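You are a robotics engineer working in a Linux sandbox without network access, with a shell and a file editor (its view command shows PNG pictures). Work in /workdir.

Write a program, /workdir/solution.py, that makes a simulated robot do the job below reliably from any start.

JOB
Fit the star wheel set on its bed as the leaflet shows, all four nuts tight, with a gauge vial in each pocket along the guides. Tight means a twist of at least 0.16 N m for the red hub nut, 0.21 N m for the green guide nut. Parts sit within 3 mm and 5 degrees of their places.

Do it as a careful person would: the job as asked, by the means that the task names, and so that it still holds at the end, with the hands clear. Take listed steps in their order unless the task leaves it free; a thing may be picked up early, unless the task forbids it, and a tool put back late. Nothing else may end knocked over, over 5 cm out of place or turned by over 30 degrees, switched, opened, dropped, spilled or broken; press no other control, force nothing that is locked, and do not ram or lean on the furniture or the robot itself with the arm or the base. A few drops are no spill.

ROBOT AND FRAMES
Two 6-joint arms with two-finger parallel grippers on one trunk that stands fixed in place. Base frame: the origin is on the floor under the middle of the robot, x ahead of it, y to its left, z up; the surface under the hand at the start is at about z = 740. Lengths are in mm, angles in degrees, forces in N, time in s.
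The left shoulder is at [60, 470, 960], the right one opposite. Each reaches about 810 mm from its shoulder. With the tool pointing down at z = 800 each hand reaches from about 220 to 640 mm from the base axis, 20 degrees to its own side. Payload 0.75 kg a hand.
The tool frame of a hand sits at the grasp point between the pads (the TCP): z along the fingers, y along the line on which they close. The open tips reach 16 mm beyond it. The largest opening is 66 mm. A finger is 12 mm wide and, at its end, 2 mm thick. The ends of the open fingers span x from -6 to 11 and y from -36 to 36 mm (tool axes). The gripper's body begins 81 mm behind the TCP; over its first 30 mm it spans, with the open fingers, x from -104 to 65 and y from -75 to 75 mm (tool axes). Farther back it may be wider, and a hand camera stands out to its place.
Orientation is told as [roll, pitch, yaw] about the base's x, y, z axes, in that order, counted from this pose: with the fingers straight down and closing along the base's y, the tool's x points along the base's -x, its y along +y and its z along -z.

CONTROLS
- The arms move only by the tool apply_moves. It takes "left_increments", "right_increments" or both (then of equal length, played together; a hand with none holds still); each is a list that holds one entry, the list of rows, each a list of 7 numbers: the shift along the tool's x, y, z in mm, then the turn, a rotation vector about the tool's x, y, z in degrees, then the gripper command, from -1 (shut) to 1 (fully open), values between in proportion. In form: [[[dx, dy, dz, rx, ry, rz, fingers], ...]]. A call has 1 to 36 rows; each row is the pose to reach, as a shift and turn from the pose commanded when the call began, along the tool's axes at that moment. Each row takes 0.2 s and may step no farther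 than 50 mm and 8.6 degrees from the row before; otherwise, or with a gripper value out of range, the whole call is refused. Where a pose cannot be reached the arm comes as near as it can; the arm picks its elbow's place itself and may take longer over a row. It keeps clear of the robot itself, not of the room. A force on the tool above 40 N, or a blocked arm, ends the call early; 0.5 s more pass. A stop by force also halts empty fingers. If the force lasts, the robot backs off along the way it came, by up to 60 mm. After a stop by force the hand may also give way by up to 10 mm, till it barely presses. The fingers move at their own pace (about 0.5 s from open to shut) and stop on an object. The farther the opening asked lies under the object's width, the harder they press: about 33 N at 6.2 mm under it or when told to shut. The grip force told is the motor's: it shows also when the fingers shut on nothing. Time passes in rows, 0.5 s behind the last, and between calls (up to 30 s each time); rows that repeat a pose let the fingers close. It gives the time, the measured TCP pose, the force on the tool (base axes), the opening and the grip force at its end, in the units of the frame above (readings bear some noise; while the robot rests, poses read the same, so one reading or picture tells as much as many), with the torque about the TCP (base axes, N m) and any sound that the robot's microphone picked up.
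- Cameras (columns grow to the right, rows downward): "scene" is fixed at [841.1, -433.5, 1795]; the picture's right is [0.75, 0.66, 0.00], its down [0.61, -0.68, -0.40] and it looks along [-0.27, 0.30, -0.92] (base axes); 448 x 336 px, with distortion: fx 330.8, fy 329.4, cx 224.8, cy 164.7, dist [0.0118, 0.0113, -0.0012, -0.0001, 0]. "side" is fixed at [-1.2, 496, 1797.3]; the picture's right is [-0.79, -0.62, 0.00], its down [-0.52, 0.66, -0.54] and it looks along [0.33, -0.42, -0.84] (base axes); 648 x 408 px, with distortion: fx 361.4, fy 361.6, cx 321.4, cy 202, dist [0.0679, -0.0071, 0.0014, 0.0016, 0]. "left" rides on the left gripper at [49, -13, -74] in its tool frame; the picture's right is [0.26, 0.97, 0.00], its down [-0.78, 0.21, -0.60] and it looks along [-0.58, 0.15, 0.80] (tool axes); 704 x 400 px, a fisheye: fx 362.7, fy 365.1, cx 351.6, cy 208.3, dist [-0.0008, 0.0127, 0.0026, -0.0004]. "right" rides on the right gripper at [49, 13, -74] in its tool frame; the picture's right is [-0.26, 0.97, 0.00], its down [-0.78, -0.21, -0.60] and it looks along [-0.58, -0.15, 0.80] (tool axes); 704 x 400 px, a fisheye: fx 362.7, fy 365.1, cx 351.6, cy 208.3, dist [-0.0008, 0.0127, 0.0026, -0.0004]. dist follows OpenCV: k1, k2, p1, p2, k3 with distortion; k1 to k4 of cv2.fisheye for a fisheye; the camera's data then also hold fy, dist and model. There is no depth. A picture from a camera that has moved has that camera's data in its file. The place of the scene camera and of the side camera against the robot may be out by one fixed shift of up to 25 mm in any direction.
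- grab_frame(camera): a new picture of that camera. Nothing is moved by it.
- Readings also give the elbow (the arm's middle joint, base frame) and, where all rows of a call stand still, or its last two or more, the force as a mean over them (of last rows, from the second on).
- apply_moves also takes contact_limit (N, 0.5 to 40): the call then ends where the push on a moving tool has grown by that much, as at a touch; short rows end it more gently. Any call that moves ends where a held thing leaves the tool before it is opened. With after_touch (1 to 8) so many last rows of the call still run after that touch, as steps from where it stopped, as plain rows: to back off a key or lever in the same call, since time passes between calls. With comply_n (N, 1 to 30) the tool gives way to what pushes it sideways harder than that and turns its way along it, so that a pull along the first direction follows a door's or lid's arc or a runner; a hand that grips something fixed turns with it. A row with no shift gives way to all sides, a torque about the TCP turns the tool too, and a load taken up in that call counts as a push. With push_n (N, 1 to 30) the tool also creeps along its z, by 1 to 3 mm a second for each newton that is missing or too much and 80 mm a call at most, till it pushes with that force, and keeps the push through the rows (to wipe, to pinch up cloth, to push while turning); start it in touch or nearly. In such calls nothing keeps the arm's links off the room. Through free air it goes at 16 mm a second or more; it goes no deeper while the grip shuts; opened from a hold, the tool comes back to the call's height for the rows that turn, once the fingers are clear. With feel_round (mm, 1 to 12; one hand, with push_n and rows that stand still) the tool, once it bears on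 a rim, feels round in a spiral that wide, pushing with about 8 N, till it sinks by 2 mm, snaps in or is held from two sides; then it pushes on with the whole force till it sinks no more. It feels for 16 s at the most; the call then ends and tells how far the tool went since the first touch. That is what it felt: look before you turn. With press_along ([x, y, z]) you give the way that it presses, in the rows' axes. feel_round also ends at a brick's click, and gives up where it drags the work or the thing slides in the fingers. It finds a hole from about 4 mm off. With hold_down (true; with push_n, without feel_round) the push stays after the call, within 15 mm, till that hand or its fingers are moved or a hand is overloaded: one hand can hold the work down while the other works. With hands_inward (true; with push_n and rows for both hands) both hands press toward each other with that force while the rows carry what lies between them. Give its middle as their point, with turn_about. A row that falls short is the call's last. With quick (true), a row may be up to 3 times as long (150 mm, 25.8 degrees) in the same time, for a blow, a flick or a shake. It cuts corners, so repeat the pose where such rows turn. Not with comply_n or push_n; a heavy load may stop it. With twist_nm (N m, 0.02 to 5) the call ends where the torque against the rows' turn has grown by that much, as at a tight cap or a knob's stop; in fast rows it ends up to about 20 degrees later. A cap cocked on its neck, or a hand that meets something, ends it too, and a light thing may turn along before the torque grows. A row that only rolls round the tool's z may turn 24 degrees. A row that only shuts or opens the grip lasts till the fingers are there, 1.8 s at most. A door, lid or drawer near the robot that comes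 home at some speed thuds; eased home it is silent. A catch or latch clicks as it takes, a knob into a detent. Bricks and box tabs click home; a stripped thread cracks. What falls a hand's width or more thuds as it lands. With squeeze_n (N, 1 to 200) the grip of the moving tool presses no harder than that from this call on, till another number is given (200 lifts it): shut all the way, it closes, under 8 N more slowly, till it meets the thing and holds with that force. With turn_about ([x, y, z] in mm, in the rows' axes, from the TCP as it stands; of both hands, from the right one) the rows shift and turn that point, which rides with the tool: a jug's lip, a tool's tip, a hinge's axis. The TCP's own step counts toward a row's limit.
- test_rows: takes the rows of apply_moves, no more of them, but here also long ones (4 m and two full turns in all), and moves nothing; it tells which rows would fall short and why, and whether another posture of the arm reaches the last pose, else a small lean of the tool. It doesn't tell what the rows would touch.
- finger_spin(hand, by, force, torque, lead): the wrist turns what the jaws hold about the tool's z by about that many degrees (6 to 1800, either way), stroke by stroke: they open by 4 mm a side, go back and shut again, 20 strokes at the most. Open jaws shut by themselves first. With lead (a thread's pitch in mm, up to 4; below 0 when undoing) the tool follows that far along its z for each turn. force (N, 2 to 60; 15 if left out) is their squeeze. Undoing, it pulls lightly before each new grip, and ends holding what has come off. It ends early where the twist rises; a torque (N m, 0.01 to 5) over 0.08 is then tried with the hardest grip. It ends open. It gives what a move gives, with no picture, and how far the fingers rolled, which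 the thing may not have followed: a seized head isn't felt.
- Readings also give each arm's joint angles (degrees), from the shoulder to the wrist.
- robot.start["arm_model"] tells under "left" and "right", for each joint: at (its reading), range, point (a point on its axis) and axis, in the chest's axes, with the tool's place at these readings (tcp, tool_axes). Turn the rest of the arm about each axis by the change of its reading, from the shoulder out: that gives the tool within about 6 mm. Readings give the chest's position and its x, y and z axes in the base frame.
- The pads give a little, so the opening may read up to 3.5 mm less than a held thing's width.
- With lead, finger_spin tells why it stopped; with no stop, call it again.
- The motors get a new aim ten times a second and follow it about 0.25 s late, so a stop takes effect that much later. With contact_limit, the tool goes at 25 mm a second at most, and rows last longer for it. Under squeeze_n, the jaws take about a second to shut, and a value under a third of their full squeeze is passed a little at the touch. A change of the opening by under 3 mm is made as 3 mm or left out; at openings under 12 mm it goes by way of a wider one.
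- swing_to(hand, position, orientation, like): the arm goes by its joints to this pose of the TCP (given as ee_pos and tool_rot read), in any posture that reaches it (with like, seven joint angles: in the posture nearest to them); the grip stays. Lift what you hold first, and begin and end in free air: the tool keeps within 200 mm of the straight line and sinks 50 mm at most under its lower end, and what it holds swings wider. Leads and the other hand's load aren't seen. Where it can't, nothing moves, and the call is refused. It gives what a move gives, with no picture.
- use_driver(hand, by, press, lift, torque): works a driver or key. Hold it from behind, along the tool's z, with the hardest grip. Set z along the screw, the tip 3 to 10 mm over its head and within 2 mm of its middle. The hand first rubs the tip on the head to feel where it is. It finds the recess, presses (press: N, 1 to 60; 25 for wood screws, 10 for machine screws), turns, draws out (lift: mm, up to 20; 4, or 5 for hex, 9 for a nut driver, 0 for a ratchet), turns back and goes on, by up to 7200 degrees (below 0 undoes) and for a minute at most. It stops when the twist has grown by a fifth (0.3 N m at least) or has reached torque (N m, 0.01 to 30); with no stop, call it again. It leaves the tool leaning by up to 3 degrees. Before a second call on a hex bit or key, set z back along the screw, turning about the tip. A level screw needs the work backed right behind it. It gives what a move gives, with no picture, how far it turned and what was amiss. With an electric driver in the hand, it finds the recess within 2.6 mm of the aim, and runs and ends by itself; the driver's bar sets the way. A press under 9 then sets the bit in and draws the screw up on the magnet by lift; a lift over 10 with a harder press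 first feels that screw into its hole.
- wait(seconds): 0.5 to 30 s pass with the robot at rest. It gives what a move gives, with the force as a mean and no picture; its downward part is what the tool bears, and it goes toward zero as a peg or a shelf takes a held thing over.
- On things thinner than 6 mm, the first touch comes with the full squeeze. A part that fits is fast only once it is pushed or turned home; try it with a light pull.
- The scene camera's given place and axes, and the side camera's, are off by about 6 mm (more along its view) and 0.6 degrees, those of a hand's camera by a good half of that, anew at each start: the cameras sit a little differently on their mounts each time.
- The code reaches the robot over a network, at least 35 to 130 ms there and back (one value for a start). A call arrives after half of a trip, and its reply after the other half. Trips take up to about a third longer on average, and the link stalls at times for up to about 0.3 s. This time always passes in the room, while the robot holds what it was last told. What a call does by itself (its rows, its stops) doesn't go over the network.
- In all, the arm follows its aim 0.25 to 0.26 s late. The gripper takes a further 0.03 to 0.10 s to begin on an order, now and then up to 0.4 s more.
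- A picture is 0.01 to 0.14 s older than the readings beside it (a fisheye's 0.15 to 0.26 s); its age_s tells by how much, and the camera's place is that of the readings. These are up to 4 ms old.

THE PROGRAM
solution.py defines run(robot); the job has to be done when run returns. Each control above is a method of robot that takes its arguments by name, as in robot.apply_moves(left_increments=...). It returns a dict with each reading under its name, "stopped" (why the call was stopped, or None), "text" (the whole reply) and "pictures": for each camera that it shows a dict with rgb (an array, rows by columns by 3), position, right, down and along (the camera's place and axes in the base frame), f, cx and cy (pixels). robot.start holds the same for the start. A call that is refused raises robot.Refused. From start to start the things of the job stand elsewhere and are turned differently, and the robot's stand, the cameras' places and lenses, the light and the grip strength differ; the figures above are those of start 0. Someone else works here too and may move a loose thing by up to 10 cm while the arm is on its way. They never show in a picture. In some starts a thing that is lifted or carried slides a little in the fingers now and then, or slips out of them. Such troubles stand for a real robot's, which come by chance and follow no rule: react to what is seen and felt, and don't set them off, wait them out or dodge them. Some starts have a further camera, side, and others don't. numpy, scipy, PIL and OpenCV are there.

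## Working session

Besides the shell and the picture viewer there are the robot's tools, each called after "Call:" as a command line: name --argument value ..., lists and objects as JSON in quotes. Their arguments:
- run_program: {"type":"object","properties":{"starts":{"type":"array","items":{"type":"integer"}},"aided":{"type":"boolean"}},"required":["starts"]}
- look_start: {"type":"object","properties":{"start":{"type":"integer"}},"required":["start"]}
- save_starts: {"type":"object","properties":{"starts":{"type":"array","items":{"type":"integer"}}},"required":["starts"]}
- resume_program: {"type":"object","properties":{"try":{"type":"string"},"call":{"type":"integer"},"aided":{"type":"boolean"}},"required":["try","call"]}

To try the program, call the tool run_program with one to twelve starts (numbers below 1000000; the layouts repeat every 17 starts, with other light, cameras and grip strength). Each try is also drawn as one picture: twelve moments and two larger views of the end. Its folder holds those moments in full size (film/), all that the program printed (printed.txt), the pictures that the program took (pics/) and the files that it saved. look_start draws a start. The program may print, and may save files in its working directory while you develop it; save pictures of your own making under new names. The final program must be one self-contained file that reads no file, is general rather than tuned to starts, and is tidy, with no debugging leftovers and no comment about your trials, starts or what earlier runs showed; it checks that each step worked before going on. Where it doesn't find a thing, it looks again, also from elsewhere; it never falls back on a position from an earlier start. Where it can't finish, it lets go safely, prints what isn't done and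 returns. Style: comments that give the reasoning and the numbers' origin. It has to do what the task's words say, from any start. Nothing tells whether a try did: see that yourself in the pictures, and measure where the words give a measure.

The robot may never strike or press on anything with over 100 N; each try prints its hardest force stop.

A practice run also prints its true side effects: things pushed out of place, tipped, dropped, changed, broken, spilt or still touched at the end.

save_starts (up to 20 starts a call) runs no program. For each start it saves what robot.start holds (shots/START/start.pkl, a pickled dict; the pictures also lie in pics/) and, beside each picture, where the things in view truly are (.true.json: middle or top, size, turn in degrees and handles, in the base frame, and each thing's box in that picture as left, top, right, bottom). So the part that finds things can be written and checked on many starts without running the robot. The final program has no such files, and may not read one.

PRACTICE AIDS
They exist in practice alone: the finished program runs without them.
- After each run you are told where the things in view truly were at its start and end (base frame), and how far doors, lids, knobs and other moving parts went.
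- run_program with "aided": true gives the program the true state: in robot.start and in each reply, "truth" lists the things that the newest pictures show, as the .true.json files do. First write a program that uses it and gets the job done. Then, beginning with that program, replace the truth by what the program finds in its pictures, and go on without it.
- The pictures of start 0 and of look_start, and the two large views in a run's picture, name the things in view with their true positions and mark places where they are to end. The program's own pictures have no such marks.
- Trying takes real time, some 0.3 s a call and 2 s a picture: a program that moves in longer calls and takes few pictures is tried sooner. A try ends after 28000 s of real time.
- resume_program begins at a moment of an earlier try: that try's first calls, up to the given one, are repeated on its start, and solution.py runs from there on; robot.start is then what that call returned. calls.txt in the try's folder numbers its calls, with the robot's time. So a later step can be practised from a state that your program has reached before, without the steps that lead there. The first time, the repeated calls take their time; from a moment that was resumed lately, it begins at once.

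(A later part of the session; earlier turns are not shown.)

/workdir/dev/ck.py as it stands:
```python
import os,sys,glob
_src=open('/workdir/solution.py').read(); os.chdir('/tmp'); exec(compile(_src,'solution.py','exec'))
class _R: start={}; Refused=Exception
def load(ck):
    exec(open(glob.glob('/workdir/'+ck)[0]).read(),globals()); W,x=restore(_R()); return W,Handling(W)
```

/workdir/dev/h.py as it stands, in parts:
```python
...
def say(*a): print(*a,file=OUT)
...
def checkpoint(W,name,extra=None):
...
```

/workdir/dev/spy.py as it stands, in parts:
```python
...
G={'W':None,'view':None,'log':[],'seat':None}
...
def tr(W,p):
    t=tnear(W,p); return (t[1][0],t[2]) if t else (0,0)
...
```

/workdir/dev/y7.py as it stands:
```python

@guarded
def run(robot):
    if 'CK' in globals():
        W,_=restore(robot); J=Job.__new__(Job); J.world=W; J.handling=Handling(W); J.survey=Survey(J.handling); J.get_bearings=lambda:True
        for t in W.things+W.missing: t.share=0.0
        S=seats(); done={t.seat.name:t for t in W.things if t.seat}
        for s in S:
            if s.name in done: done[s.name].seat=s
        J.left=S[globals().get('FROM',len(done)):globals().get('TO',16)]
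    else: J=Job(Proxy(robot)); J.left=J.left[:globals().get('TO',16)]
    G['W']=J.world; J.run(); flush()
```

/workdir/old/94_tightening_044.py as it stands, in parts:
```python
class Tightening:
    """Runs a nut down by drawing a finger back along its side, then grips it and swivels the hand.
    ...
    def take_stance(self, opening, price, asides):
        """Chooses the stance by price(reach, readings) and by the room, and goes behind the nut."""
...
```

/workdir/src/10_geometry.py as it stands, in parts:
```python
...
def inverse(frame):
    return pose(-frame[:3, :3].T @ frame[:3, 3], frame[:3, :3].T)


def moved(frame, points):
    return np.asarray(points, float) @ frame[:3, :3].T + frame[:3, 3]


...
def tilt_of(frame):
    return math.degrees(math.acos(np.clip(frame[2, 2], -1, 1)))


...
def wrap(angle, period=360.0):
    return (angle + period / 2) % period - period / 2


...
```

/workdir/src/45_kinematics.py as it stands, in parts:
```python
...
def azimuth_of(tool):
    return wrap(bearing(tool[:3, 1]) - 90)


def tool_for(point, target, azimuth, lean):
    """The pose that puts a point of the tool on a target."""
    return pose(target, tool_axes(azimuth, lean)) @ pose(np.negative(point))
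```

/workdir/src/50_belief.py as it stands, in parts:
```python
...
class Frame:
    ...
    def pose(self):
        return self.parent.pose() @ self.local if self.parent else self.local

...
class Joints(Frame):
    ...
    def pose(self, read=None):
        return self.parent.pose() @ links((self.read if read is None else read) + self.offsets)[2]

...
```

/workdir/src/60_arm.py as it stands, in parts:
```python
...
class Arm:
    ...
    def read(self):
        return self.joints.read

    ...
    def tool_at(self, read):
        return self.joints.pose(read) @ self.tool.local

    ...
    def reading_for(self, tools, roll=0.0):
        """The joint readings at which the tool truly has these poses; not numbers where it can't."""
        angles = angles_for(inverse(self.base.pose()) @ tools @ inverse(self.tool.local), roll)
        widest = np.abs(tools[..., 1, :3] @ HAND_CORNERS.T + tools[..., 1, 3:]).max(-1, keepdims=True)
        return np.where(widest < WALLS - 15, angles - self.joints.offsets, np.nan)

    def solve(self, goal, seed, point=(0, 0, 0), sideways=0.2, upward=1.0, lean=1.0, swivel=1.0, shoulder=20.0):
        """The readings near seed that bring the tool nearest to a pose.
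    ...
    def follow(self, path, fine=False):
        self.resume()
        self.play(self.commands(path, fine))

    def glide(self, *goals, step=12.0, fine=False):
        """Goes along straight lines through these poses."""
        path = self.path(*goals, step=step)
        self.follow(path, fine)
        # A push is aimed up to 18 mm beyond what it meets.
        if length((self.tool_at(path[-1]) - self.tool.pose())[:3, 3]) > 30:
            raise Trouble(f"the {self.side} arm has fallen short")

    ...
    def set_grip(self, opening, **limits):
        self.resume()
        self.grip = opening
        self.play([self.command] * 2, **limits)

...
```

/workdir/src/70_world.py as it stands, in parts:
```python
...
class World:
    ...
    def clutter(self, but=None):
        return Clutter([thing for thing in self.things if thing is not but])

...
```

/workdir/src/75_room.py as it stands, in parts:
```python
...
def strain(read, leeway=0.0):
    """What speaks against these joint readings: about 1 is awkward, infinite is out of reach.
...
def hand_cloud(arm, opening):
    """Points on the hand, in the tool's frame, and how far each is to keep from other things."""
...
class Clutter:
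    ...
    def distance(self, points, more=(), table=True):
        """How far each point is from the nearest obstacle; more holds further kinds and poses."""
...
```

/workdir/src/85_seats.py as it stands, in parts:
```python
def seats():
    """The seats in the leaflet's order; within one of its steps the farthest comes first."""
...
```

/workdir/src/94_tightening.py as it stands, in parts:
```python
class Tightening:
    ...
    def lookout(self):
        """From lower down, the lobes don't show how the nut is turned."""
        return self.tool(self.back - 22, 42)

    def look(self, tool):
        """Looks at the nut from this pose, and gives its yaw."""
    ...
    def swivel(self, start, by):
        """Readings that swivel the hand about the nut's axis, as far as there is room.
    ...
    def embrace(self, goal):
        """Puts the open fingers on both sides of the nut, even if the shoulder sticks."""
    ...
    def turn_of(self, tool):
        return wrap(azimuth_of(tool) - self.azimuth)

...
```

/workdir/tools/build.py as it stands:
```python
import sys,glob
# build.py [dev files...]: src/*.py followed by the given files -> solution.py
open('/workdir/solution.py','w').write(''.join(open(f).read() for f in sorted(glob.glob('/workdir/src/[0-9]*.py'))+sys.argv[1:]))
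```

```bash
cd /workdir; grep -n "squeeze_n" old/94_tightening_044.py; cat src/75_room.py | sed -n 20,81p; grep -n "def clutter" -A8 src/70_world.py; python tools/build.py dev/h.py; cat > /tmp/rg2.py <<'EOF'
exec(open('/workdir/dev/ck.py').read())
for s in sys.argv[1:]:
    k=8
    W,H=load(f'runs/{s}/ck_on{k}_*')
    seat=seats()[k]; nut=[t for t in W.things if t.seat and t.seat.name==seat.name][0]
    nut.local=nut.local@pose((0,0,-7.3))
    T=Tightening(H,nut,seat); H.travel=lambda *a:None; H.clear_for=lambda a:None; T.arm.set_grip=lambda o:setattr(T.arm,'opening',o)
    def price(far, reads):
            return (0.1 * strain(reads).sum() - 0.3 * min(reads[0, 4], 36) - 0.15 * min(far, 8) - 1.2 * min(far, 1)
                    if reads[:, 4].min() > 8 and far <= 9 else np.inf)
    T.take_stance(2*T.radius+5,price,28,(0,)); arm=T.arm; arm.opening=25
    st=arm.reading_for(T.tool(T.stance[0])); print(s,T.stance,np.round(st,1),'offs',np.round(arm.joints.offsets,1))
    clutter,(points,margins)=W.clutter(nut),hand_cloud(arm,25)
    tool=arm.tool_at(st); centre=np.r_[nut.pose()[:2,3],moved(tool,T.TIPS)[2]]; pivot=moved(inverse(tool),centre)*(1,0,1)
    for by in (-20,20):
        p=st
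        for angle in np.linspace(0,by,41)[1:]:
            goal = tool_for(pivot, moved(tool, pivot), azimuth_of(tool) + angle, 180 - tilt_of(arm.tool_at(p)))
            p = arm.solve(goal, p, pivot, sideways=0.1, upward=0.2, lean=30, swivel=0.5, shoulder=0.002)
            if angle%2==0:
                P=moved(arm.tool_at(p),points); d=clutter.distance(P); i=(d/margins).argmin()
                print('  a%.0f'%(azimuth_of(arm.tool_at(p))-T.azimuth),'roll %.0f bend %.0f lean %.0f'%(p[3],p[4],180-tilt_of(arm.tool_at(p))),'d %.1f m %.1f'%(d[i],margins[i]),np.round(points[i]),np.round(moved(inverse(W.bed.pose()),P[i])))
            if abs(p[3])>80: break
EOF
python /tmp/rg2.py 044_start103 050_start129
```

```text
162:            arm.set_grip(0, squeeze_n=200 if ahead < 4 else 320 / self.radius)
            + np.clip((20 - np.abs(bend)) / 12, 0, None) ** 2 + np.clip((np.abs(waist) - 62) / 8, 0, None) ** 2
            + (forearm / 110) ** 2 + (roll / 150) ** 2)
    return np.where(possible, cost, np.inf)


def crust(low, high, spacing):
    """Points on the faces of a box."""
    lines = [np.linspace(a, b, math.ceil((b - a) / spacing) + 1) for a, b in zip(low, high)]
    points = np.stack(np.meshgrid(*lines), -1).reshape(-1, 3)
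    return points[((points == low) | (points == high)).any(1)]


def hand_cloud(arm, opening):
    """Points on the hand, in the tool's frame, and how far each is to keep from other things."""
    fingers = []
    for side in (-1, 1):
        rings = finger_rings(opening, side)
        for first, last in zip(rings, rings[1:]):
            for ring in np.linspace(last, first, math.ceil((last[0, 2] - first[0, 2]) / 4), endpoint=False):
                fingers += [np.linspace(a, b, math.ceil(length(b - a) / 4), endpoint=False) for a, b in zip(ring, np.roll(ring, 1, 0))]
    fingers = np.vstack(fingers)
    camera = moved(arm.camera.local, crust((-8, -8, -15), (8, 8, 0), 4))
    body = np.vstack([crust((-35, -75, -115), (32, 75, -81), 8), crust((-104, -25, -130), (-35, 25, -81), 12),
                      crust((-33, -35, -230), (33, 35, -115), 12)])
    # The tips are steered by sight to a millimetre; the rest is known less well.
    return (np.vstack([fingers, camera, body]),
            np.r_[np.interp(fingers[:, 2], (-60, 5), (2.5, 0.8)), np.full(len(camera), 2.5), np.full(len(body), 4.0)])


class Clutter:
    """What stands in the way: the table, the things given, and the leaflet behind the bed."""

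    FAR = 30.0  # greater distances are of no interest

    def __init__(self, things):
        self.things = [(thing.kind, inverse(thing.pose())) for thing in things]

    def distance(self, points, more=(), table=True):
        """How far each point is from the nearest obstacle; more holds further kinds and poses."""
        distance = points[:, 2] - TABLE if table else np.full(len(points), self.FAR)
        for kind, back in self.things + [(kind, inverse(place)) for kind, place in more]:
            local = moved(back, points)
            if kind.name == "bed":
                x, y, z = (points - inverse(back)[:3, 3]).T
                distance = np.minimum(distance, np.max([175 - x, np.abs(y) - 235, z - 330], 0))
            near = (local[:, 2] < kind.height + self.FAR) & (np.hypot(local[:, 0], local[:, 1]) < kind.radius + self.FAR)
            if near.any():
                distance[near] = np.minimum(distance[near], kind.shape.distance(local[near]))
        return distance

    def crowding(self, cloud, tools, more=()):
        """What speaks against the hand at these poses: 0 with room to spare, infinite without."""
        points, margins = cloud
        room = np.inf
        for tool in tools:
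            placed = moved(tool, points)
            low = placed[:, 2] < TABLE + 105  # the tallest thing is the red nut on the shaft
            if low.any():
                room = min(room, (self.distance(placed[low], more) / margins[low]).min())
            if room < 1:
                return np.inf
        return 1.5 * max(0.0, 2.5 - room) ** 2
78:    def clutter(self, but=None):
79-        return Clutter([thing for thing in self.things if thing is not but])
80-
81-    def mark_area(self):
82-        points = np.vstack([moved(thing.pose(), thing.shape.edges[:, :3]) for thing in self.things])
83-        self.area = cv2.convexHull(points[:, :2].astype(np.float32))
84-
85-    def on_table(self, points):
86-        return all(cv2.pointPolygonTest(self.area, point, False) >= 0 for point in points[:, :2].tolist())
044_start103 (-4, 60) [-33.4  70.2  36.   -1.9  15.6   3.7] offs [-0.9 -0.2 -0.1  2.4 -1.7 -4.1]
  a-2 roll -11 bend 16 lean 60 d 5.6 m 2.5 [ 65.  -8. -73.] [-9. 60. 50.]
  a-4 roll -22 bend 15 lean 61 d 4.6 m 2.5 [ 65.  -8. -73.] [-6. 63. 49.]
  a-6 roll -34 bend 15 lean 62 d 3.1 m 2.5 [ 63.  -8. -70.] [-1. 64. 47.]
  a-8 roll -51 bend 14 lean 64 d 0.4 m 2.5 [ 62. -12. -70.] [-0. 64. 45.]
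  a-9 roll -72 bend 13 lean 66 d -2.6 m 2.5 [ 58. -15. -67.] [ 3. 61. 42.]
  a-10 roll -71 bend 14 lean 66 d -3.2 m 2.5 [ 66.  -9. -81.] [-4. 77. 41.]
  a-10 roll -71 bend 14 lean 66 d -3.4 m 2.5 [ 66.  -9. -81.] [-3. 78. 41.]
  a-10 roll -71 bend 14 lean 66 d -3.3 m 2.5 [ 66.  -9. -81.] [-3. 79. 41.]
  a-11 roll -71 bend 14 lean 66 d -3.2 m 2.5 [ 66.  -9. -81.] [-2. 80. 41.]
  a-11 roll -71 bend 14 lean 66 d -3.8 m 2.5 [ 67.  -9. -76.] [ 2. 78. 38.]
  a2 roll 8 bend 15 lean 60 d 6.3 m 2.5 [ 60.  -7. -67.] [-6. 50. 51.]
  a4 roll 18 bend 15 lean 61 d 5.2 m 2.5 [ 60.  -7. -67.] [-7. 47. 50.]
  a6 roll 31 bend 15 lean 62 d 2.9 m 2.3 [ 26. -35. -53.] [ 4.  6. 72.]
  a8 roll 49 bend 14 lean 64 d -1.1 m 2.5 [ 67. -17. -79.] [-26.  37.  43.]
  a9 roll 69 bend 13 lean 66 d -4.8 m 2.5 [ 66. -21. -79.] [-28.  30.  39.]
  a9 roll 69 bend 14 lean 66 d -4.9 m 2.5 [ 65. -17. -76.] [-23.  32.  40.]
  a10 roll 69 bend 14 lean 66 d -4.8 m 2.5 [ 67. -17. -79.] [-27.  31.  39.]
  a10 roll 68 bend 14 lean 66 d -4.8 m 2.5 [ 67. -17. -79.] [-28.  30.  40.]
  a11 roll 68 bend 14 lean 66 d -4.8 m 2.5 [ 66. -13. -76.] [-24.  32.  40.]
  a11 roll 68 bend 14 lean 66 d -4.8 m 2.5 [ 68. -13. -79.] [-28.  32.  39.]
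050_start129 (1, 62) [-34.5  70.3  37.6   2.4  10.3  -1.9] offs [ 0.  -0.7  0.3  0.2 -0.2 -0.3]
  a-2 roll -11 bend 10 lean 62 d 5.8 m 2.5 [ 66.  -6. -83.] [-10.  65.  50.]
  a-4 roll -26 bend 10 lean 63 d 5.4 m 2.5 [ 65. -10. -83.] [-10.  64.  50.]
  a-6 roll -45 bend 10 lean 64 d 1.6 m 2.5 [ 68.  -7. -86.] [-8. 73. 45.]
  a-7 roll -74 bend 9 lean 67 d -0.8 m 2.5 [ 68.  -7. -86.] [-6. 75. 40.]
  a-8 roll -73 bend 9 lean 67 d -2.2 m 2.5 [ 68.  -7. -86.] [-5. 76. 40.]
  a-8 roll -73 bend 10 lean 67 d -3.2 m 2.5 [ 68.  -7. -86.] [-4. 77. 41.]
  a-9 roll -72 bend 10 lean 66 d -3.4 m 2.5 [ 68.  -7. -86.] [-3. 78. 41.]
  a-9 roll -72 bend 10 lean 66 d -3.2 m 2.5 [ 68.  -7. -86.] [-2. 79. 41.]
  a-10 roll -72 bend 11 lean 66 d -3.0 m 2.5 [ 68.  -7. -86.] [-2. 80. 41.]
  a-10 roll -72 bend 11 lean 66 d -2.5 m 2.5 [ 68.  -7. -86.] [-1. 81. 41.]
  a2 roll 16 bend 10 lean 62 d 6.2 m 2.5 [ 61.  -5. -77.] [-7. 55. 51.]
  a4 roll 32 bend 10 lean 63 d 4.9 m 2.5 [ 61.  -5. -77.] [-9. 51. 49.]
  a6 roll 56 bend 9 lean 65 d 1.5 m 2.5 [ 59.  -4. -74.] [-7. 47. 46.]
  a7 roll 73 bend 9 lean 67 d -1.0 m 2.5 [ 59.  -4. -74.] [-7. 44. 44.]
  a7 roll 72 bend 9 lean 66 d -0.7 m 2.5 [ 65. -18. -86.] [-26.  37.  44.]
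  a8 roll 72 bend 10 lean 66 d -0.3 m 2.5 [ 59.  -4. -74.] [-9. 42. 44.]
  a8 roll 72 bend 10 lean 66 d -0.2 m 2.4 [ 30. -35. -56.] [ 3.  3. 66.]
  a9 roll 71 bend 10 lean 66 d -0.8 m 2.5 [ 26. -35. -60.] [ 1.  3. 71.]
  a9 roll 71 bend 11 lean 66 d -1.0 m 2.4 [ 30. -35. -56.] [ 2.  1. 67.]
  a10 roll 71 bend 11 lean 66 d -1.4 m 2.4 [ 30. -35. -56.] [ 2.  1. 68.]
```

```bash
cd /workdir; for s in 119 122 130; do grep "shut\|end \[" runs/050_start$s/out.txt | head -12 | cut -c1-100; echo; done; grep "EMB\|shut\|end \[\|wrench\|press\|TROUBLE" runs/050_start121/out.txt | head -30 | cut -c1-140; grep -A3 "n675\|^675" runs/050_start119/calls.txt | head
```

```text
     shut [10.5 0.3 0.6] a-10 ph4 y-98 w25.2 f-11 q51.9,-15,44
     end [10.7 0.6 1.8] a-34 ph5 y-120 w25.5 f-1 q52.1,-50,43
     shut [10.0 -0.4 1.6] a28 ph4 y-120 w25.2 f-5 q51.6,20,43
     end [14.1 0.2 0.4] a4 ph24 y-124 w27.6 f5 q52.2,-5,43
     shut [10.7 -0.5 1.8] a25 ph3 y-124 w24.8 f-8 q51.7,16,43
     end [15.2 0.2 1.2] a1 ph26 y-125 w26.9 f11 q52.2,-8,43
     shut [8.3 0.2 0.5] a28 ph5 y130 w25.5 f2 q56.2,43,35
     end [8.7 0.3 -1.6] a4 ph5 y106 w25.5 f1 q56.4,4,37
     shut [8.4 0.3 1.1] a4 ph5 y106 w25.5 f-14 q56.0,5,37
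     end [11.7 0.0 2.3] a-21 ph28 y104 w28.3 f9 q56.3,-28,35
     shut [9.2 0.0 0.4] a4 ph3 y104 w25.2 f-13 q56.3,5,37
     end [13.2 0.3 2.4] a-20 ph26 y103 w27.6 f15 q56.7,-27,35

     shut [8.3 -0.0 0.4] a-6 ph2 y-41 w24.7 f-13 q68.7,-6,37
     end [8.1 -0.2 2.9] a-27 ph5 y-59 w25.1 f-0 q68.7,-65,34
     shut [8.2 0.4 0.9] a21 ph17 y-59 w27.4 f-10 q68.7,43,36
     end [8.0 0.0 -1.5] a-4 ph-21 y-62 w28.1 f8 q68.8,-4,37
     shut [7.9 0.6 1.0] a21 ph14 y-62 w27.0 f-7 q68.6,43,36
     end [7.4 -0.2 -1.0] a-4 ph-23 y-64 w28.1 f8 q68.7,-3,37
     shut [8.4 0.5 0.8] a21 ph12 y-64 w26.6 f-12 q68.9,42,36
     end [8.3 0.1 -1.2] a-4 ph-24 y-65 w28.1 f12 q69.0,-4,37
     shut [7.6 0.6 0.3] a21 ph11 y-65 w26.2 f-1 q68.5,43,36
     end [7.4 -0.1 -2.1] a-4 ph-25 y-66 w28.1 f2 q68.8,-3,37
     shut [9.4 0.1 -0.6] a-10 ph4 y-41 w25.1 f-10 q44.9,-6,38
     end [10.3 0.4 1.4] a-34 ph6 y-63 w25.5 f-7 q45.1,-53,37

     shut [8.4 0.2 -1.1] a-9 ph3 y-159 w25.2 f-4 q52.4,-9,43
     end [9.1 0.5 0.1] a-34 ph7 y-179 w26.1 f2 q52.5,-41,42
     shut [9.1 0.2 0.3] a28 ph5 y-179 w25.5 f2 q52.4,26,43
     end [11.0 0.2 -1.3] a3 ph30 y-180 w28.4 f-1 q52.8,1,43
     shut [10.2 0.4 1.2] a28 ph5 y-180 w25.5 f-5 q52.4,25,43
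     end [14.3 0.4 0.4] a3 ph28 y179 w27.3 f8 q52.9,0,43
     shut [7.3 0.1 1.6] a27 ph3 y-53 w25.5 f-6 q56.1,42,36
     end [7.7 0.1 -0.6] a3 ph11 y-69 w27.0 f3 q56.3,4,38
     shut [9.1 0.1 0.3] a10 ph4 y-69 w25.5 f-6 q56.3,14,37
     end [10.0 0.1 -0.5] a-15 ph29 y-70 w28.4 f5 q56.5,-17,36
     shut [8.8 0.2 0.6] a10 ph4 y-70 w25.5 f-5 q56.1,14,37
     end [9.3 0.1 0.0] a-16 ph28 y-71 w28.4 f1 q56.2,-18,36

TROUBLE 198 the right arm was stopped: stopped in row 7 (right hand): the held thing left the tool; the commanded pose is now the measured o
TROUBLE 224 the right arm was stopped: stopped in row 7 (right hand): the held thing left the tool; the commanded pose is now the measured o
TROUBLE 489 the left arm has fallen short
TROUBLE 655 the right arm was stopped: stopped in row 7 (right hand): the held thing left the tool; the commanded pose is now the measured o
  EMB [-4.7 1.5 -8.8] a0 ph-1 y-35 w34.6 f-2 q69.2,-0,18
     wrench False [-11.3 -0.1 25.2] a0 ph-2 y-36 w34.6 f-21 q67.9,-2,33
  EMB [-3.0 -0.8 0.5] a-0 ph-1 y-36 w34.6 f-13 q68.9,-3,19
     wrench False [-15.1 -0.4 4.7] a-0 ph-2 y-36 w34.6 f-16 q68.4,-2,31
  EMB [-2.8 0.6 0.2] a0 ph-2 y-36 w34.6 f-15 q68.9,-1,19
     wrench False [-13.4 -1.6 11.1] a-0 ph-2 y-36 w34.6 f-18 q68.2,-2,31
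  EMB [-2.9 0.9 -0.9] a0 ph-2 y-36 w34.6 f-14 q69.0,-2,19
     wrench False [-14.6 1.3 5.5] a-0 ph-1 y-36 w34.6 f-3 q68.5,-2,31
  EMB [-1.7 -0.2 1.2] a0 ph-2 y-36 w34.6 f-1 q69.1,-1,19
TROUBLE 879 the left arm was stopped: stopped in row 13 (left hand): the force on the tool passed its limit at 40 N (the readings are from a
  EMB [-1.8 -0.4 -0.8] a0 ph-7 y-41 w34.6 f1 q69.1,-1,18
TROUBLE 918 the left arm was stopped: stopped in row 14 (left hand): the force on the tool passed its limit at 40 N (the readings are from a
  EMB [-0.5 0.1 5.2] a-0 ph-7 y-41 w34.3 f-11 q68.9,-2,19
     wrench False [-15.3 -2.3 3.6] a-0 ph-7 y-41 w34.3 f-3 q68.5,-2,31
  EMB [-2.6 -0.2 1.2] a0 ph-7 y-41 w34.3 f-15 q68.9,-1,19
     wrench True [-16.0 -1.1 0.5] a-0 ph-6 y-41 w34.3 f1 q68.6,-2,30
  EMB [-3.1 -0.4 -1.2] a-0 ph-7 y-41 w34.3 f-13 q69.0,-2,19
     wrench False [-11.4 0.9 19.6] a0 ph-7 y-41 w34.3 f-13 q68.1,-2,32
  EMB [-2.2 0.4 0.6] a0 ph-7 y-41 w34.3 f-14 q69.0,-1,19
TROUBLE 987 the left arm was stopped: stopped in row 13 (left hand): the force on the tool passed its limit at 40 N (the readings are from a
  EMB [-1.7 0.4 1.5] a-0 ph-6 y-41 w34.3 f-14 q69.0,-2,18
     wrench False [-13.2 -1.9 13.1] a0 ph-7 y-41 w34.3 f-17 q68.2,-2,31
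  EMB [-2.5 0.1 0.7] a-0 ph-6 y-41 w34.3 f-13 q68.9,-2,19
TROUBLE 1038 the left arm was stopped: stopped in row 13 (left hand): the force on the tool passed its limit at 40 N (the readings are from 
  EMB [-3.1 -0.5 -1.4] a-0 ph-6 y-40 w34.3 f-3 q69.1,-2,19
TROUBLE 1079 the left arm was stopped: stopped in row 12 (left hand): the force on the tool passed its limit at 40 N (the readings are from 
675 1014.6 s apply_moves
676 1015.7 s wait
677 1016.5 s swing_to
678 1018.4 s apply_moves
```

```bash
cd /workdir; grep -n -B8 -A9 "SEATED t[0-9]* the middle green" runs/050_start121/out.txt | cut -c1-150; grep -B6 -A8 "SEATED t[0-9]* the left green" runs/050_start129/out.txt | cut -c1-150; cat src/80_plans.py | sed -n 1,125p
```

```text
402-       > rel [-1.4 -0.7 18.9] tilt [-4.5 0.0] top 18.9 TRUE [-1.0 -1.0 17.5] 1
403-     n738 rel [-0.9 -0.9 5.1] tilt [-4.2 -0.1] lag -0.18 q1 69.0 f [-5.1 2.9 1.3] w 24.8
404-     n739 rel [-1.4 -0.2 2.6] tilt [-4.2 -0.0] lag -0.06 q1 69.1 f [-10.8 5.1 1.6] w 24.8
405-   look 743 bed 0.53 n122 x2 [0.3 -0.0 -0.1 0.0 0.0 -0.0] | guide 0.73 n306 x2 | guide 0.25 n18 x0 | wheel 0.81 n242 x2 | bed 0.44 n34 x0 [-0.1 -0
406-       > rel [0.9 0.2 2.6] tilt [-3.3 -0.2] top 2.6 TRUE [-0.2 -0.4 2.5] 0
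407-  LET GO
408-   look 750 bed 0.71 n125 x1 [0.2 0.5 -0.4 0.1 -0.1 0.0] | wheel 0.38 n23 x0 | guide 0.85 n476 x3 | guide 0.59 n94 x1 | wheel 0.75 n249 x2 | green
409-  INSPECT [-0.2 -0.4 0.5 0.1 -0.1]
410:  SEATED t987 the middle green nut ([701.0, 30.0, 816.0], [803.0, 829.0], 26.0, 0)
411-checkpoint on8 751
412-TIGHT n753 green nut left stance (2, 61) [-33.9 67.8 40.2 -1.1 9.1 -5.4] (803.0, 26.0)
413-  L1 n756 t993 (803.0, 26.0) h 7.6 ye 1 [-39.6 -0.3 40.6] 
414-  L0 n759 t996 (803.0, 26.0) h 7.6 ye 1 [-19.8 1.2 -0.9] 
415-  L0 n764 t1010 (803.0, -89.0) h 7.5 ye -2 [-16.7 -0.5 5.1] 
416-  L0 n769 t1025 (803.0, 116.0) h 7.0 ye -19 [-17.7 0.5 3.5] 
417-  L0 n774 t1041 (802.0, -86.0) h 6.3 ye -6 [-17.6 -0.2 0.5] 
418-  L0 n779 t1054 (801.0, 91.0) h 5.5 ye 1 [-18.0 -1.1 0.5] 
419-  L0 n784 t1066 (801.0, -89.0) h 5.0 ye 2 [-14.5 0.5 8.1] 
     n733 rel [-1.4 -0.2 1.1] tilt [-0.2 0.1] lag -0.37 q1 53.4 f [2.9 -2.4 2.0] w 24.8
   look 735 bed 0.71 n351 x1 [0.3 0.3 -0.1 0.0 0.0 0.0] | wheel 0.73 n268 x4 [0.5 -1.2 -1.1 0.0 -0.0 0.0] | greenN 0.67 n67 x0 | spacer 0.76 n38 x1 [-
       > rel [-1.3 -0.4 1.1] tilt [-0.4 0.2] top 1.1 TRUE [0.3 -1.2 -0.5] 0
  LET GO
   look 741 bed 0.74 n332 x3 [1.0 -1.0 -1.0 -0.1 -0.1 0.1] | wheel 0.59 n313 x2 [0.7 -1.2 -1.8 -0.0 -0.0 0.0] | greenN 0.84 n118 x1 | spacer 0.84 n16 
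  INSPECT [-0.1 -0.1 0.1 0.0 -0.1]
  SEATED t1090 the left green nut ([614.0, 117.0, 816.0], [803.0, 829.0], -153.0, 0)
checkpoint on9 742
TIGHT n744 green nut left stance (12, 36) [-32.5 48.8 64.4 0.7 30.9 -0.4] (803.0, -153.0)
  L1 n747 t1096 (803.0, -153.0) h 7.6 ye 1 [-40.8 -0.3 42.3] 
  L0 n750 t1100 (803.0, -153.0) h 7.6 ye 1 [-18.1 0.1 -0.9] 
  L0 n755 t1115 (803.0, 70.0) h 7.5 ye -0 [-17.0 0.1 2.9] 
  L0 n760 t1131 (802.0, -123.0) h 6.8 ye -1 [-19.3 -0.8 0.7] 
  L0 n765 t1149 (802.0, 44.0) h 6.2 ye -1 [-17.8 -0.3 2.1] 
  L0 n770 t1164 (801.0, -151.0) h 5.3 ye 0 [-16.1 -1.7 5.0] 


# ---------------------------------------------------------------------------------------------
# Planning how a part gets to its seat.  The bed lies at the end of both arms' reach, where the
# hand has to lean far, and a part keeps the lean it was taken with.  So it may have to be put
# down on the way, to be taken anew or by the other hand.
# ---------------------------------------------------------------------------------------------

# place: in the bed's frame.  The part is threaded on at the height entry above it, and may be let
# go from the height loose down.  It may go on askew by the angles in tilts.
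Seat = namedtuple("Seat", "name kind place entry loose tilts")

LEANS = (8, 18, 26, 32, 38, 44, 50, 54, 58, 62, 66)
# Against a part that lies on its side or its head; turned a quarter, the hand leans by -30 to 60 degrees.
UPSET_LEANS = (-120, -105, -90, -75, -60, 75, 90, 105, 120, 135, 150)
# Points of the pads to put on a part's middle.  Those at the very tips give reach, at a price.
PADS = (((3.3, 0, 10), 0.0), ((1, 0, 13.5), 1.5), ((0, 0, 15), 3.0), ((0, 0, 17), 7.0))
PAD = np.array(PADS[0][0])
GAPE = 13.0  # how much wider than a part the fingers open
CLEAR = TABLE + 105  # parts are carried with their undersides above this


def grasps(kind, upset):
    """The tool's poses in a part's frame, and their prices."""
    if kind.name == "guide":
        # Taken across its width, it hangs the worse the farther from its middle that is.
        bites = [(87 * heading(angle), angle + 90 * side, 3 * heading(angle)[1] ** 2, math.radians(side * angle % 90) * 87)
                 for size in range(20, 80, 8) for angle in (size, -size) for side in (1, -1)]
    else:
        # The pads lie flat on a nut when they point 30 degrees off a lobe; lying, it offers only the other way.
        phases = {90: range(0, 90, 15), 60: [0 if upset else 30]}.get(kind.period, [0])
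        bites = [(0 * Z, phase, 0, 0) for phase in phases]
    tools, prices = [], []
    for lean in LEANS + upset * UPSET_LEANS:
        for pad, price in PADS if abs(lean) >= 50 and (kind.width < 26 or upset) else PADS[:1]:
            lowest_corner = tool_axes(0, lean)[2] @ (np.array([FINGER[-1, 2], 0, FINGER[-1, 0]]) - pad)
            for spot, phase, more, behind in bites:
                tools.append(tool_for(pad, spot + max(kind.grip, kind.floor - lowest_corner) * Z, phase, lean))
                # The nearest hole behind the fingers tells how a guide lies; the camera sees 36 mm back.
                prices.append(price + more + min(1, (lean / 70) ** 2) + 2 * (behind * heading(lean)[0] > 36))
    return np.array(tools), np.array(prices)


def drawn_back(tools, by, up):
    return shifted(tools @ pose(-by * Z), up * Z)


def close_by(tools):
    return drawn_back(tools, 20, 8)


def afar(tools):
    """Where the hand looks at what it is to take: the camera sees little below the fingers' line."""
    return drawn_back(tools, 65, 14)


class Station:
    """A place to take or leave a part, with the cost for each arm, grasp and way it may lie."""

    def __init__(self, route, place, ways, prices=0.0, taking=True):
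        self.route, self.place, self.ways, self.taking = route, place, ways, taking
        places = place @ ways
        tools = places @ route.tools[:, None]
        over = shifted(tools, (CLEAR - places[:, 2, 3, None]) * Z)
        # The fingers are to point downward and to close level.
        prices = np.where((tools[..., 2, 2] < -0.1) & (np.abs(tools[..., 2, 1]) < 0.2), prices + 50 * tools[..., 2, 1] ** 2, np.inf)
        costs = []
        for arm in route.arms:
            read = arm.reading_for(tools)
            cost = strain(read, route.leeway)
            for other in (arm.reading_for(poses, read[..., 3]) for poses in ([over, afar(tools)] if taking else [over])):
                cost = np.where(other[..., 4] * read[..., 4] > 0, np.maximum(cost, strain(other, route.leeway)), np.inf)
            costs.append(cost + prices)
        self.costs = np.array(costs).reshape(-1, len(ways))  # a row for each arm and grasp: a hold
        self.costs += route.whim * route.dice.random(self.costs.shape)
        self.checked = np.zeros(self.costs.shape, bool)

    def best(self, hold):
        """The arm, the grasp and the way the part lies that suit a hold best."""
        arm, grasp = divmod(hold, len(self.route.tools))
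        return self.route.arms[arm], self.route.tools[grasp], self.ways[self.costs[hold].argmin()]

    def check(self, hold):
        """Adds the crowding to a hold's best way, which is slow; tells if that changed nothing."""
        way = self.costs[hold].argmin()
        if self.checked[hold, way]:
            return True
        arm, grasp, turned = self.best(hold)
        place = self.place @ turned
        tool = place @ grasp
        over = shifted(tool, (CLEAR - place[2, 3]) * Z)
        tools = [tool, between(tool, over, 0.2)]
        if self.taking:
            tools += [close_by(tool), drawn_back(tool, 42, 11), afar(tool), between(afar(tool), over, 0.3)]
        points, margins = self.route.clouds[arm]
        margins = margins * (1 - 0.6 * self.route.leeway)
        crowding = self.route.clutter.crowding((points, margins), tools, [(self.route.part.kind, place)])
        if self.taking and crowding < np.inf:
            # Another thing may stand between the camera and what the fingers are to close on.
            sight = np.linspace((close_by(tool) @ arm.camera.local)[:3, 3], moved(tool, PAD), 12)
            crowding += 2 * (self.route.clutter.distance(sight, table=False).min() < 4)
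        self.costs[hold, way] += crowding
        self.checked[hold, way] = True
        return crowding == 0


def turnings(period, step):
    """The turns that leave a part looking the same."""
    return np.array([upright(0, 0, 0, angle) for angle in np.arange(0, 360, period or step)])


def on_side(yaw, tilt=90):
    """The axes of a part that has tipped over this way."""
    return about(2, yaw) @ about(1, tilt)


def resting(kind, place):
    """The pose that a part takes when it is left on the table, on its foot or on its side."""
    axis = place[:3, 2]
    level_axis = Z if tilt_of(place) < 45 else unit(axis * (1, 1, 0))
    axes = Rotation.align_vectors(level_axis, axis)[0].as_matrix() @ place[:3, :3]
    return pose((*place[:2, 3], TABLE - (kind.shape.edges[:, :3] @ axes[2]).min()), axes)


class Route:
```

```bash
cd /workdir; sed -n 125,210p src/80_plans.py; sed -n 95,175p src/90_handling.py; grep -n "Kind\b" -A22 src/70_world.py | head -50
```

```text
class Route:
    """The cheapest way to a seat for a part that is loose or held; an upset part is only stood up.

    A whim shakes the costs by that much, so that what has failed is not tried in the same way again.
    """

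    RELAY = 7.0  # the price of putting a part down once more

    def __init__(self, world, part, seat, whim=0):
        self.world, self.part, self.arms = world, part, world.arms
        self.whim, self.dice = whim, np.random.default_rng(whim)
        self.clutter = world.clutter(part)
        self.clouds = {arm: hand_cloud(arm, part.kind.width + GAPE) for arm in self.arms}
        self.tools, prices = grasps(part.kind, part.is_upset())
        holders = [arm.held is part for arm in self.arms]
        # A part never sits in the fingers quite as planned, and is not to be put down for that.
        self.leeway = float(any(holders))
        if any(holders):
            self.tools, prices = np.r_[self.tools, [inverse(part.local)]], np.r_[prices, np.inf]
            self.origin = None
            self.in_hand = np.where(np.outer(holders, np.isinf(prices)), 0, np.inf).ravel()
        else:
            self.origin = Station(self, part.pose(), turnings(part.kind.period, 6))
        self.prices = np.tile(prices, len(self.arms)) + whim * self.dice.random(len(self.arms) * len(prices))
        turns, stands = turnings(part.kind.period, 15), [about(2, yaw) for yaw in range(0, part.kind.period or 1, 30)]
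        if part.is_upset():
            self.goal = Station(self, pose(), np.vstack([place @ turns for place in self.free_places(stands)]))
            stands = [on_side(yaw) for yaw in range(0, 360, 45)]
        else:
            self.goal = self.seat_station(seat)
        self.cost, self.hold, self.target = self.search([])
        if self.cost > self.RELAY:
            self.cost, self.hold, self.target = self.search([Station(self, place, turns) for place in self.free_places(stands)])

    def seat_station(self, seat):
        kind = seat.kind
        turns = turnings(0 if "nut" in kind.name else kind.period, 3)
        heights = np.linspace(0, seat.loose, 1 + math.ceil(seat.loose / 5))
        ways, prices = [], []
        for tilt in seat.tilts:
            # It tilts about the fingers' closing line, and that is the same for all its grasps.
            askew = pose(axes=turn(-tilt * heading(azimuth_of(self.tools[-1]) + 90)))
            for height in heights:
                ways += list(pose(height * Z) @ turns @ askew)
                prices += [0.12 * height + 0.3 * tilt] * len(turns)
        return Station(self, self.world.bed.pose() @ seat.place, np.array(ways), np.array(prices), taking=False)

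    def free_places(self, stands):
        """For the part with each of these axes, among the spots where the set was found lying."""
        kind, places = self.part.kind, []
        for (x, y), axes in product(self.world.spots(70 if len(stands) > 2 else 45), stands):
            place = resting(kind, pose((x, y, 0), axes))
            points = level(moved(place, kind.shape.edges[::12, :3])[:, :2], TABLE + 5)
            if self.world.on_table(points) and self.clutter.distance(points, table=False).min() > 18:
                places.append(place)
        return places

    def search(self, relays):
        """The cost, the first hold and the first station of the best route by up to two relays."""
        table = np.array([station.costs.min(1) for station in relays]).reshape(-1, len(self.prices))
        while True:
            # onward[k][hold]: what is left to pay with that hold and k relays.
            onward, steps = [self.goal.costs.min(1)], []
            for _ in range(2 if relays else 0):
                retaken = table + self.prices + onward[-1]
                left = table + retaken.min(1)[:, None] + self.RELAY
                steps.append((left, retaken))
                onward.append(left.min(0))
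            totals = np.array(onward) + (self.origin.costs.min(1) + self.prices if self.origin else self.in_hand)
            count, first = np.unravel_index(totals.argmin(), totals.shape)
            if np.isinf(totals.min()):
                return np.inf, None, None
            hold, stops, visited = first, [(self.origin, first)] if self.origin else [], []
            for left, retaken in steps[:count][::-1]:
                visited.append(left[:, hold].argmin())
                stops.append((relays[visited[-1]], hold))
                hold = retaken[visited[-1]].argmin()
                stops.append((relays[visited[-1]], hold))
            if all([station.check(hold) for station, hold in stops + [(self.goal, hold)]]):
                return totals.min(), first, relays[visited[0]] if visited else self.goal
            for k in visited:
                table[k] = relays[k].costs.min(1)
        # The pads leave it free to slide between them and to tip about the closing line.
        grasp, play = inverse(part.local), unsure(part.kind, (1, 0.1, 1, 0.3, 2, 0.5))
        pivot = upright(*moved(grasp, PAD), azimuth_of(grasp))
        part.doubt(slip * play, pivot=pivot)
        tips = [pivot @ pose(axes=about(1, tip)) @ inverse(pivot) for tip in (0, 7, -7, 15, -15, 25, -25)]
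        # Among others of its colour, a vial shows as little as 0.4 of its contour.
        share = world.observe_anew(arm, views[arm], part, 0.35, max(0.6, 0.85 * part.share), tips, 3 * play, pivot)
        part.share = max(part.share, share or 0)
        for each in witnesses:
            world.observe(each, views[each], part, 0.55)
        return None if share is None else share > 0

    def take(self, route):
        world, part, kind = self.world, route.part, route.part.kind
        arm, grasp, way = route.origin.best(route.hold)

        def goal():
            return part.pose() @ way @ grasp

        self.go_over(arm, goal(), part.pose())
        arm.set_grip(kind.width + GAPE)
        seen = False
        for approach in (afar, close_by):
            arm.glide(approach(goal()), step=20)
            view = arm.look()
            for doubt in (0.3, 3.0):
                part.stir((doubt, doubt, 0, 0, 0, doubt))
                share = world.observe(arm, view, part)
                if share != 0:
                    break
            if share == 0 or not (share or seen or approach is afar):
                if part.parent is None:
                    world.lose(part)
                raise Trouble(f"the {kind.name} is not where it was")
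            seen = bool(share)
        arm.glide(shifted(goal(), 3 * Z), step=6)
        arm.glide(goal(), fine=True)
        arm.trim(goal(), PAD, within=0.7)
        tool, place = arm.tool.pose(), part.pose() @ way
        if length(moved(tool, PAD) - moved(goal(), PAD)) > 6:
            raise Trouble(f"the {arm.side} hand does not get to the {kind.name}")
        # Closing, the fingers push the part to their middle.
        aside = moved(inverse(tool), goal()[:3, 3])[1]
        part.source, part.share = None if part.parent or part.is_upset() else tool, 0.0
        world.enter(part, arm.tool, shifted(place, -aside * tool[:3, 1]), (0.3, 0.3, 0.3, 0.3, 0.3, 2))
        arm.held = part
        arm.set_grip(0, squeeze_n=200)
        arm.glide(over(arm.tool.pose(), place))
        if not self.see_held(arm, 1.5):
            raise Trouble(f"the {kind.name} does not lie in the fingers as it should")

    def rise(self, arm):
        """Takes the hand straight up until it, and what it holds, is clear of everything."""
        low = min(frame.pose()[2, 3] for frame in (arm.tool, arm.held) if frame) - (0 if arm.held else 25)
        if low < CLEAR - 10:
            arm.glide(shifted(arm.tool.pose(), (CLEAR - low) * Z), step=15)

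    def let_go(self, arm, parent, place, sigma):
        part, arm.held = arm.held, None
        self.world.enter(part, parent, place, sigma)
        arm.set_grip(part.kind.width + GAPE)
        self.rise(arm)

    def set_down(self, arm, aim):
        """Leaves the held part on the table; aim gives the tool's pose there, but for its height."""
        part = arm.held

        def goal(height):
            lowest = moved(aim() @ part.local, part.shape.edges[:, :3])[:, 2].min()
            return shifted(aim(), (TABLE + height - lowest) * Z)

        self.go_over(arm, goal(0), pose(TABLE * Z))
        self.see_held(arm, 1.0)
        arm.glide(goal(12), step=15)
        # The table's height is known to 2 mm or so, and the arm gives as much to 4 N.
        arm.glide(goal(-2.5), step=3, fine=True)
        self.let_go(arm, None, resting(part.kind, part.pose()), RESTING)

    def relay(self, route):
        arm, _, way = route.target.best(route.hold)
        self.set_down(arm, lambda: route.target.place @ way @ inverse(route.part.local))
9:Kind = namedtuple("Kind", "name shape count height radius period width grip floor")
10-KINDS = {kind.name: kind for kind in (
11:    Kind("bed", BED, 1, SHAFT_TOP, 166, 360, 0, 0, 0),
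12:    Kind("guide", GUIDE, 2, 10, 100, 360, 26, 0, 1.8),
13:    Kind("wheel", WHEEL, 2, 22, 64, 90, 44, 0, 12.3),
14:    Kind("vial", VIAL, 4, 62, 15, 0, 19.6, 58, 52.5),
15:    Kind("red nut", RED_NUT, 1, 26, 21.5, 60, 37, 18, 0),
16:    Kind("green nut", GREEN_NUT, 3, 26, 14.7, 60, 25, 20, 0),
17:    Kind("spacer", SPACER, 3, 12, 10, 0, 20, 10.5, 2.3),
18:    Kind("collar", COLLAR, 1, 12, 21, 0, 42, 0, 2.3))}
19-
20-
21-def unsure(kind, sigma):
22-    """A round part's turn about its axis can't be seen, and so isn't doubted."""
23-    return np.array(sigma) * [1, 1, 1, 1, 1, 1 if kind.period else 0.01]
24-
25-
26-class Thing(Frame):
27-    def __init__(self, belief, kind):
28-        super().__init__(belief, None, pose(), np.zeros(6))
29-        self.kind, self.shape = kind, kind.shape
30-        self.seat = None  # until it is fitted
31-        self.source = None  # the tool's pose when it took this part from the table
32-        self.share = 0.0  # the most of its contour that has lain on edges since then
33-
34-    def middle(self):
35-        return moved(self.pose(), self.shape.edges[:, :3].mean(0))
36-
37-    def is_upset(self):
38-        return tilt_of(self.pose()) > 30
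39-
40-    def stir(self, sigma):
```

```bash
cd /workdir; ls runs/050_start129 | grep ck_on; ls runs/050_start121 | grep ck_on; cat > dev/n3.py <<'EOF'

FROM=8;TO=9
def _twist(self,start):
    arm, opening = self.arm, self.arm.grip
    self.embrace(arm.tool_at(start))
    arm.set_grip(0, squeeze_n=200)
    first = self.turn_of(arm.tool.pose())
    if arm.opening > 19: arm.follow(self.swivel(arm.read, -26))
    say('     grip',arm.robot.last[arm.side+'_gripper_force'])
    arm.set_grip(opening)
    arm.glide(self.tool(self.back), step=6)
def _tighten(self):
    checkpoint(self.world,'down')
    for depth,n in DEPTHS:
        def price(far, reads):
            return (0.1 * strain(reads).sum() - 0.3 * min(reads[0, 4], 36) if reads[:, 4].min() > 8 and far == depth else np.inf)
        try: self.take_stance(2 * self.radius + 5, price, 28, (0,))
        except Trouble: continue
        self.look(self.lookout())
        for _ in range(n):
            straight = self.arm.reading_for(self.tool(self.stance[0]))
            _twist(self,self.swivel(straight, 28)[-1])
            self.look(self.lookout()); say('LADDER',depth,'off',wrap(tr(self.world,self.nut)[1]-G['y0']))
Tightening.tighten=_tighten
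DEPTHS=[(1,3),(-1,3),(-3,3),(-5,4),(-7,3),(-3,2)]
EOF
python tools/build.py dev/h.py runs/050_start129/ck_on8_*.txt dev/spy.py dev/n3.py dev/y7.py
```

```text
ck_on10_897.txt
ck_on11_1047.txt
ck_on8_570.txt
ck_on9_742.txt
ck_on8_751.txt
```

Call:
resume_program --try "050_start129" --call 570 --aided true

```text
start 129: the program ran to its end; ended at 1935 s after 710 calls; force stops 2, the hardest at 46 N; side effects: none; picture: runs/051_start129/film.png
truly, at the start (base frame, mm): shaft collar middle [484.0, -145.0, 746.0], turned -6.0 degrees; star wheel middle [650.0, -208.0, 751.0], turned -84.0 degrees; curved guide middle [582.0, 288.0, 745.0], turned -92.0 degrees; star wheel middle [406.0, -378.0, 751.0], turned 158.0 degrees; curved guide middle [713.0, 285.0, 745.0], turned -87.0 degrees; post spacer middle [496.0, -266.0, 746.0], turned -164.0 degrees; post spacer middle [383.0, -209.0, 746.0], turned 123.0 degrees; post spacer middle [536.0, -169.0, 746.0], turned 171.0 degrees; gauge vial middle [579.0, 507.0, 771.0], turned -30.0 degrees; gauge vial middle [386.0, 63.0, 771.0], turned -42.0 degrees; gauge vial middle [420.0, -44.0, 771.0], turned -151.0 degrees; gauge vial middle [341.0, -74.0, 771.0], turned 58.0 degrees; red hub nut middle [415.0, -145.0, 753.0], turned 130.0 degrees; green guide nut middle [483.0, 252.0, 753.0], turned -129.0 degrees; green guide nut middle [423.0, 294.0, 753.0], turned 108.0 degrees; green guide nut middle [477.0, 114.0, 753.0], turned -109.0 degrees
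truly, at the end (base frame, mm): shaft collar middle [613.0, 30.0, 758.0], turned -47.0 degrees; star wheel middle [614.0, 30.0, 775.0], turned -90.0 degrees; curved guide middle [656.0, 30.0, 791.0], turned -90.0 degrees; star wheel middle [614.0, 30.0, 797.0], turned -89.0 degrees; curved guide middle [656.0, 30.0, 769.0], turned -90.0 degrees; post spacer middle [702.0, 30.0, 780.0], turned -101.0 degrees; post spacer middle [614.0, -57.0, 780.0], turned 99.0 degrees; post spacer middle [615.0, 118.0, 780.0], turned -155.0 degrees; gauge vial middle [579.0, 507.0, 771.0], turned -30.0 degrees; gauge vial middle [386.0, 63.0, 771.0], turned -42.0 degrees; gauge vial middle [420.0, -44.0, 771.0], turned -151.0 degrees; gauge vial middle [341.0, -74.0, 771.0], turned 58.0 degrees; red hub nut middle [415.0, -145.0, 753.0], turned 130.0 degrees; green guide nut middle [483.0, 252.0, 753.0], turned -129.0 degrees; green guide nut middle [423.0, 294.0, 753.0], turned 108.0 degrees; green guide nut middle [702.0, 30.0, 809.0], turned -131.0 degrees
n831 the left arm was stopped: stopped in row 12 (left hand): the force on the tool passed its limit at 46 N (the readings are from after the stop); the commanded pose is now the measured one
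n1034 the left arm was stopped: stopped in row 8 (left hand): the force on the tool passed its limit at 40 N (the readings are from after the stop); the commanded pose is now the measured one
```

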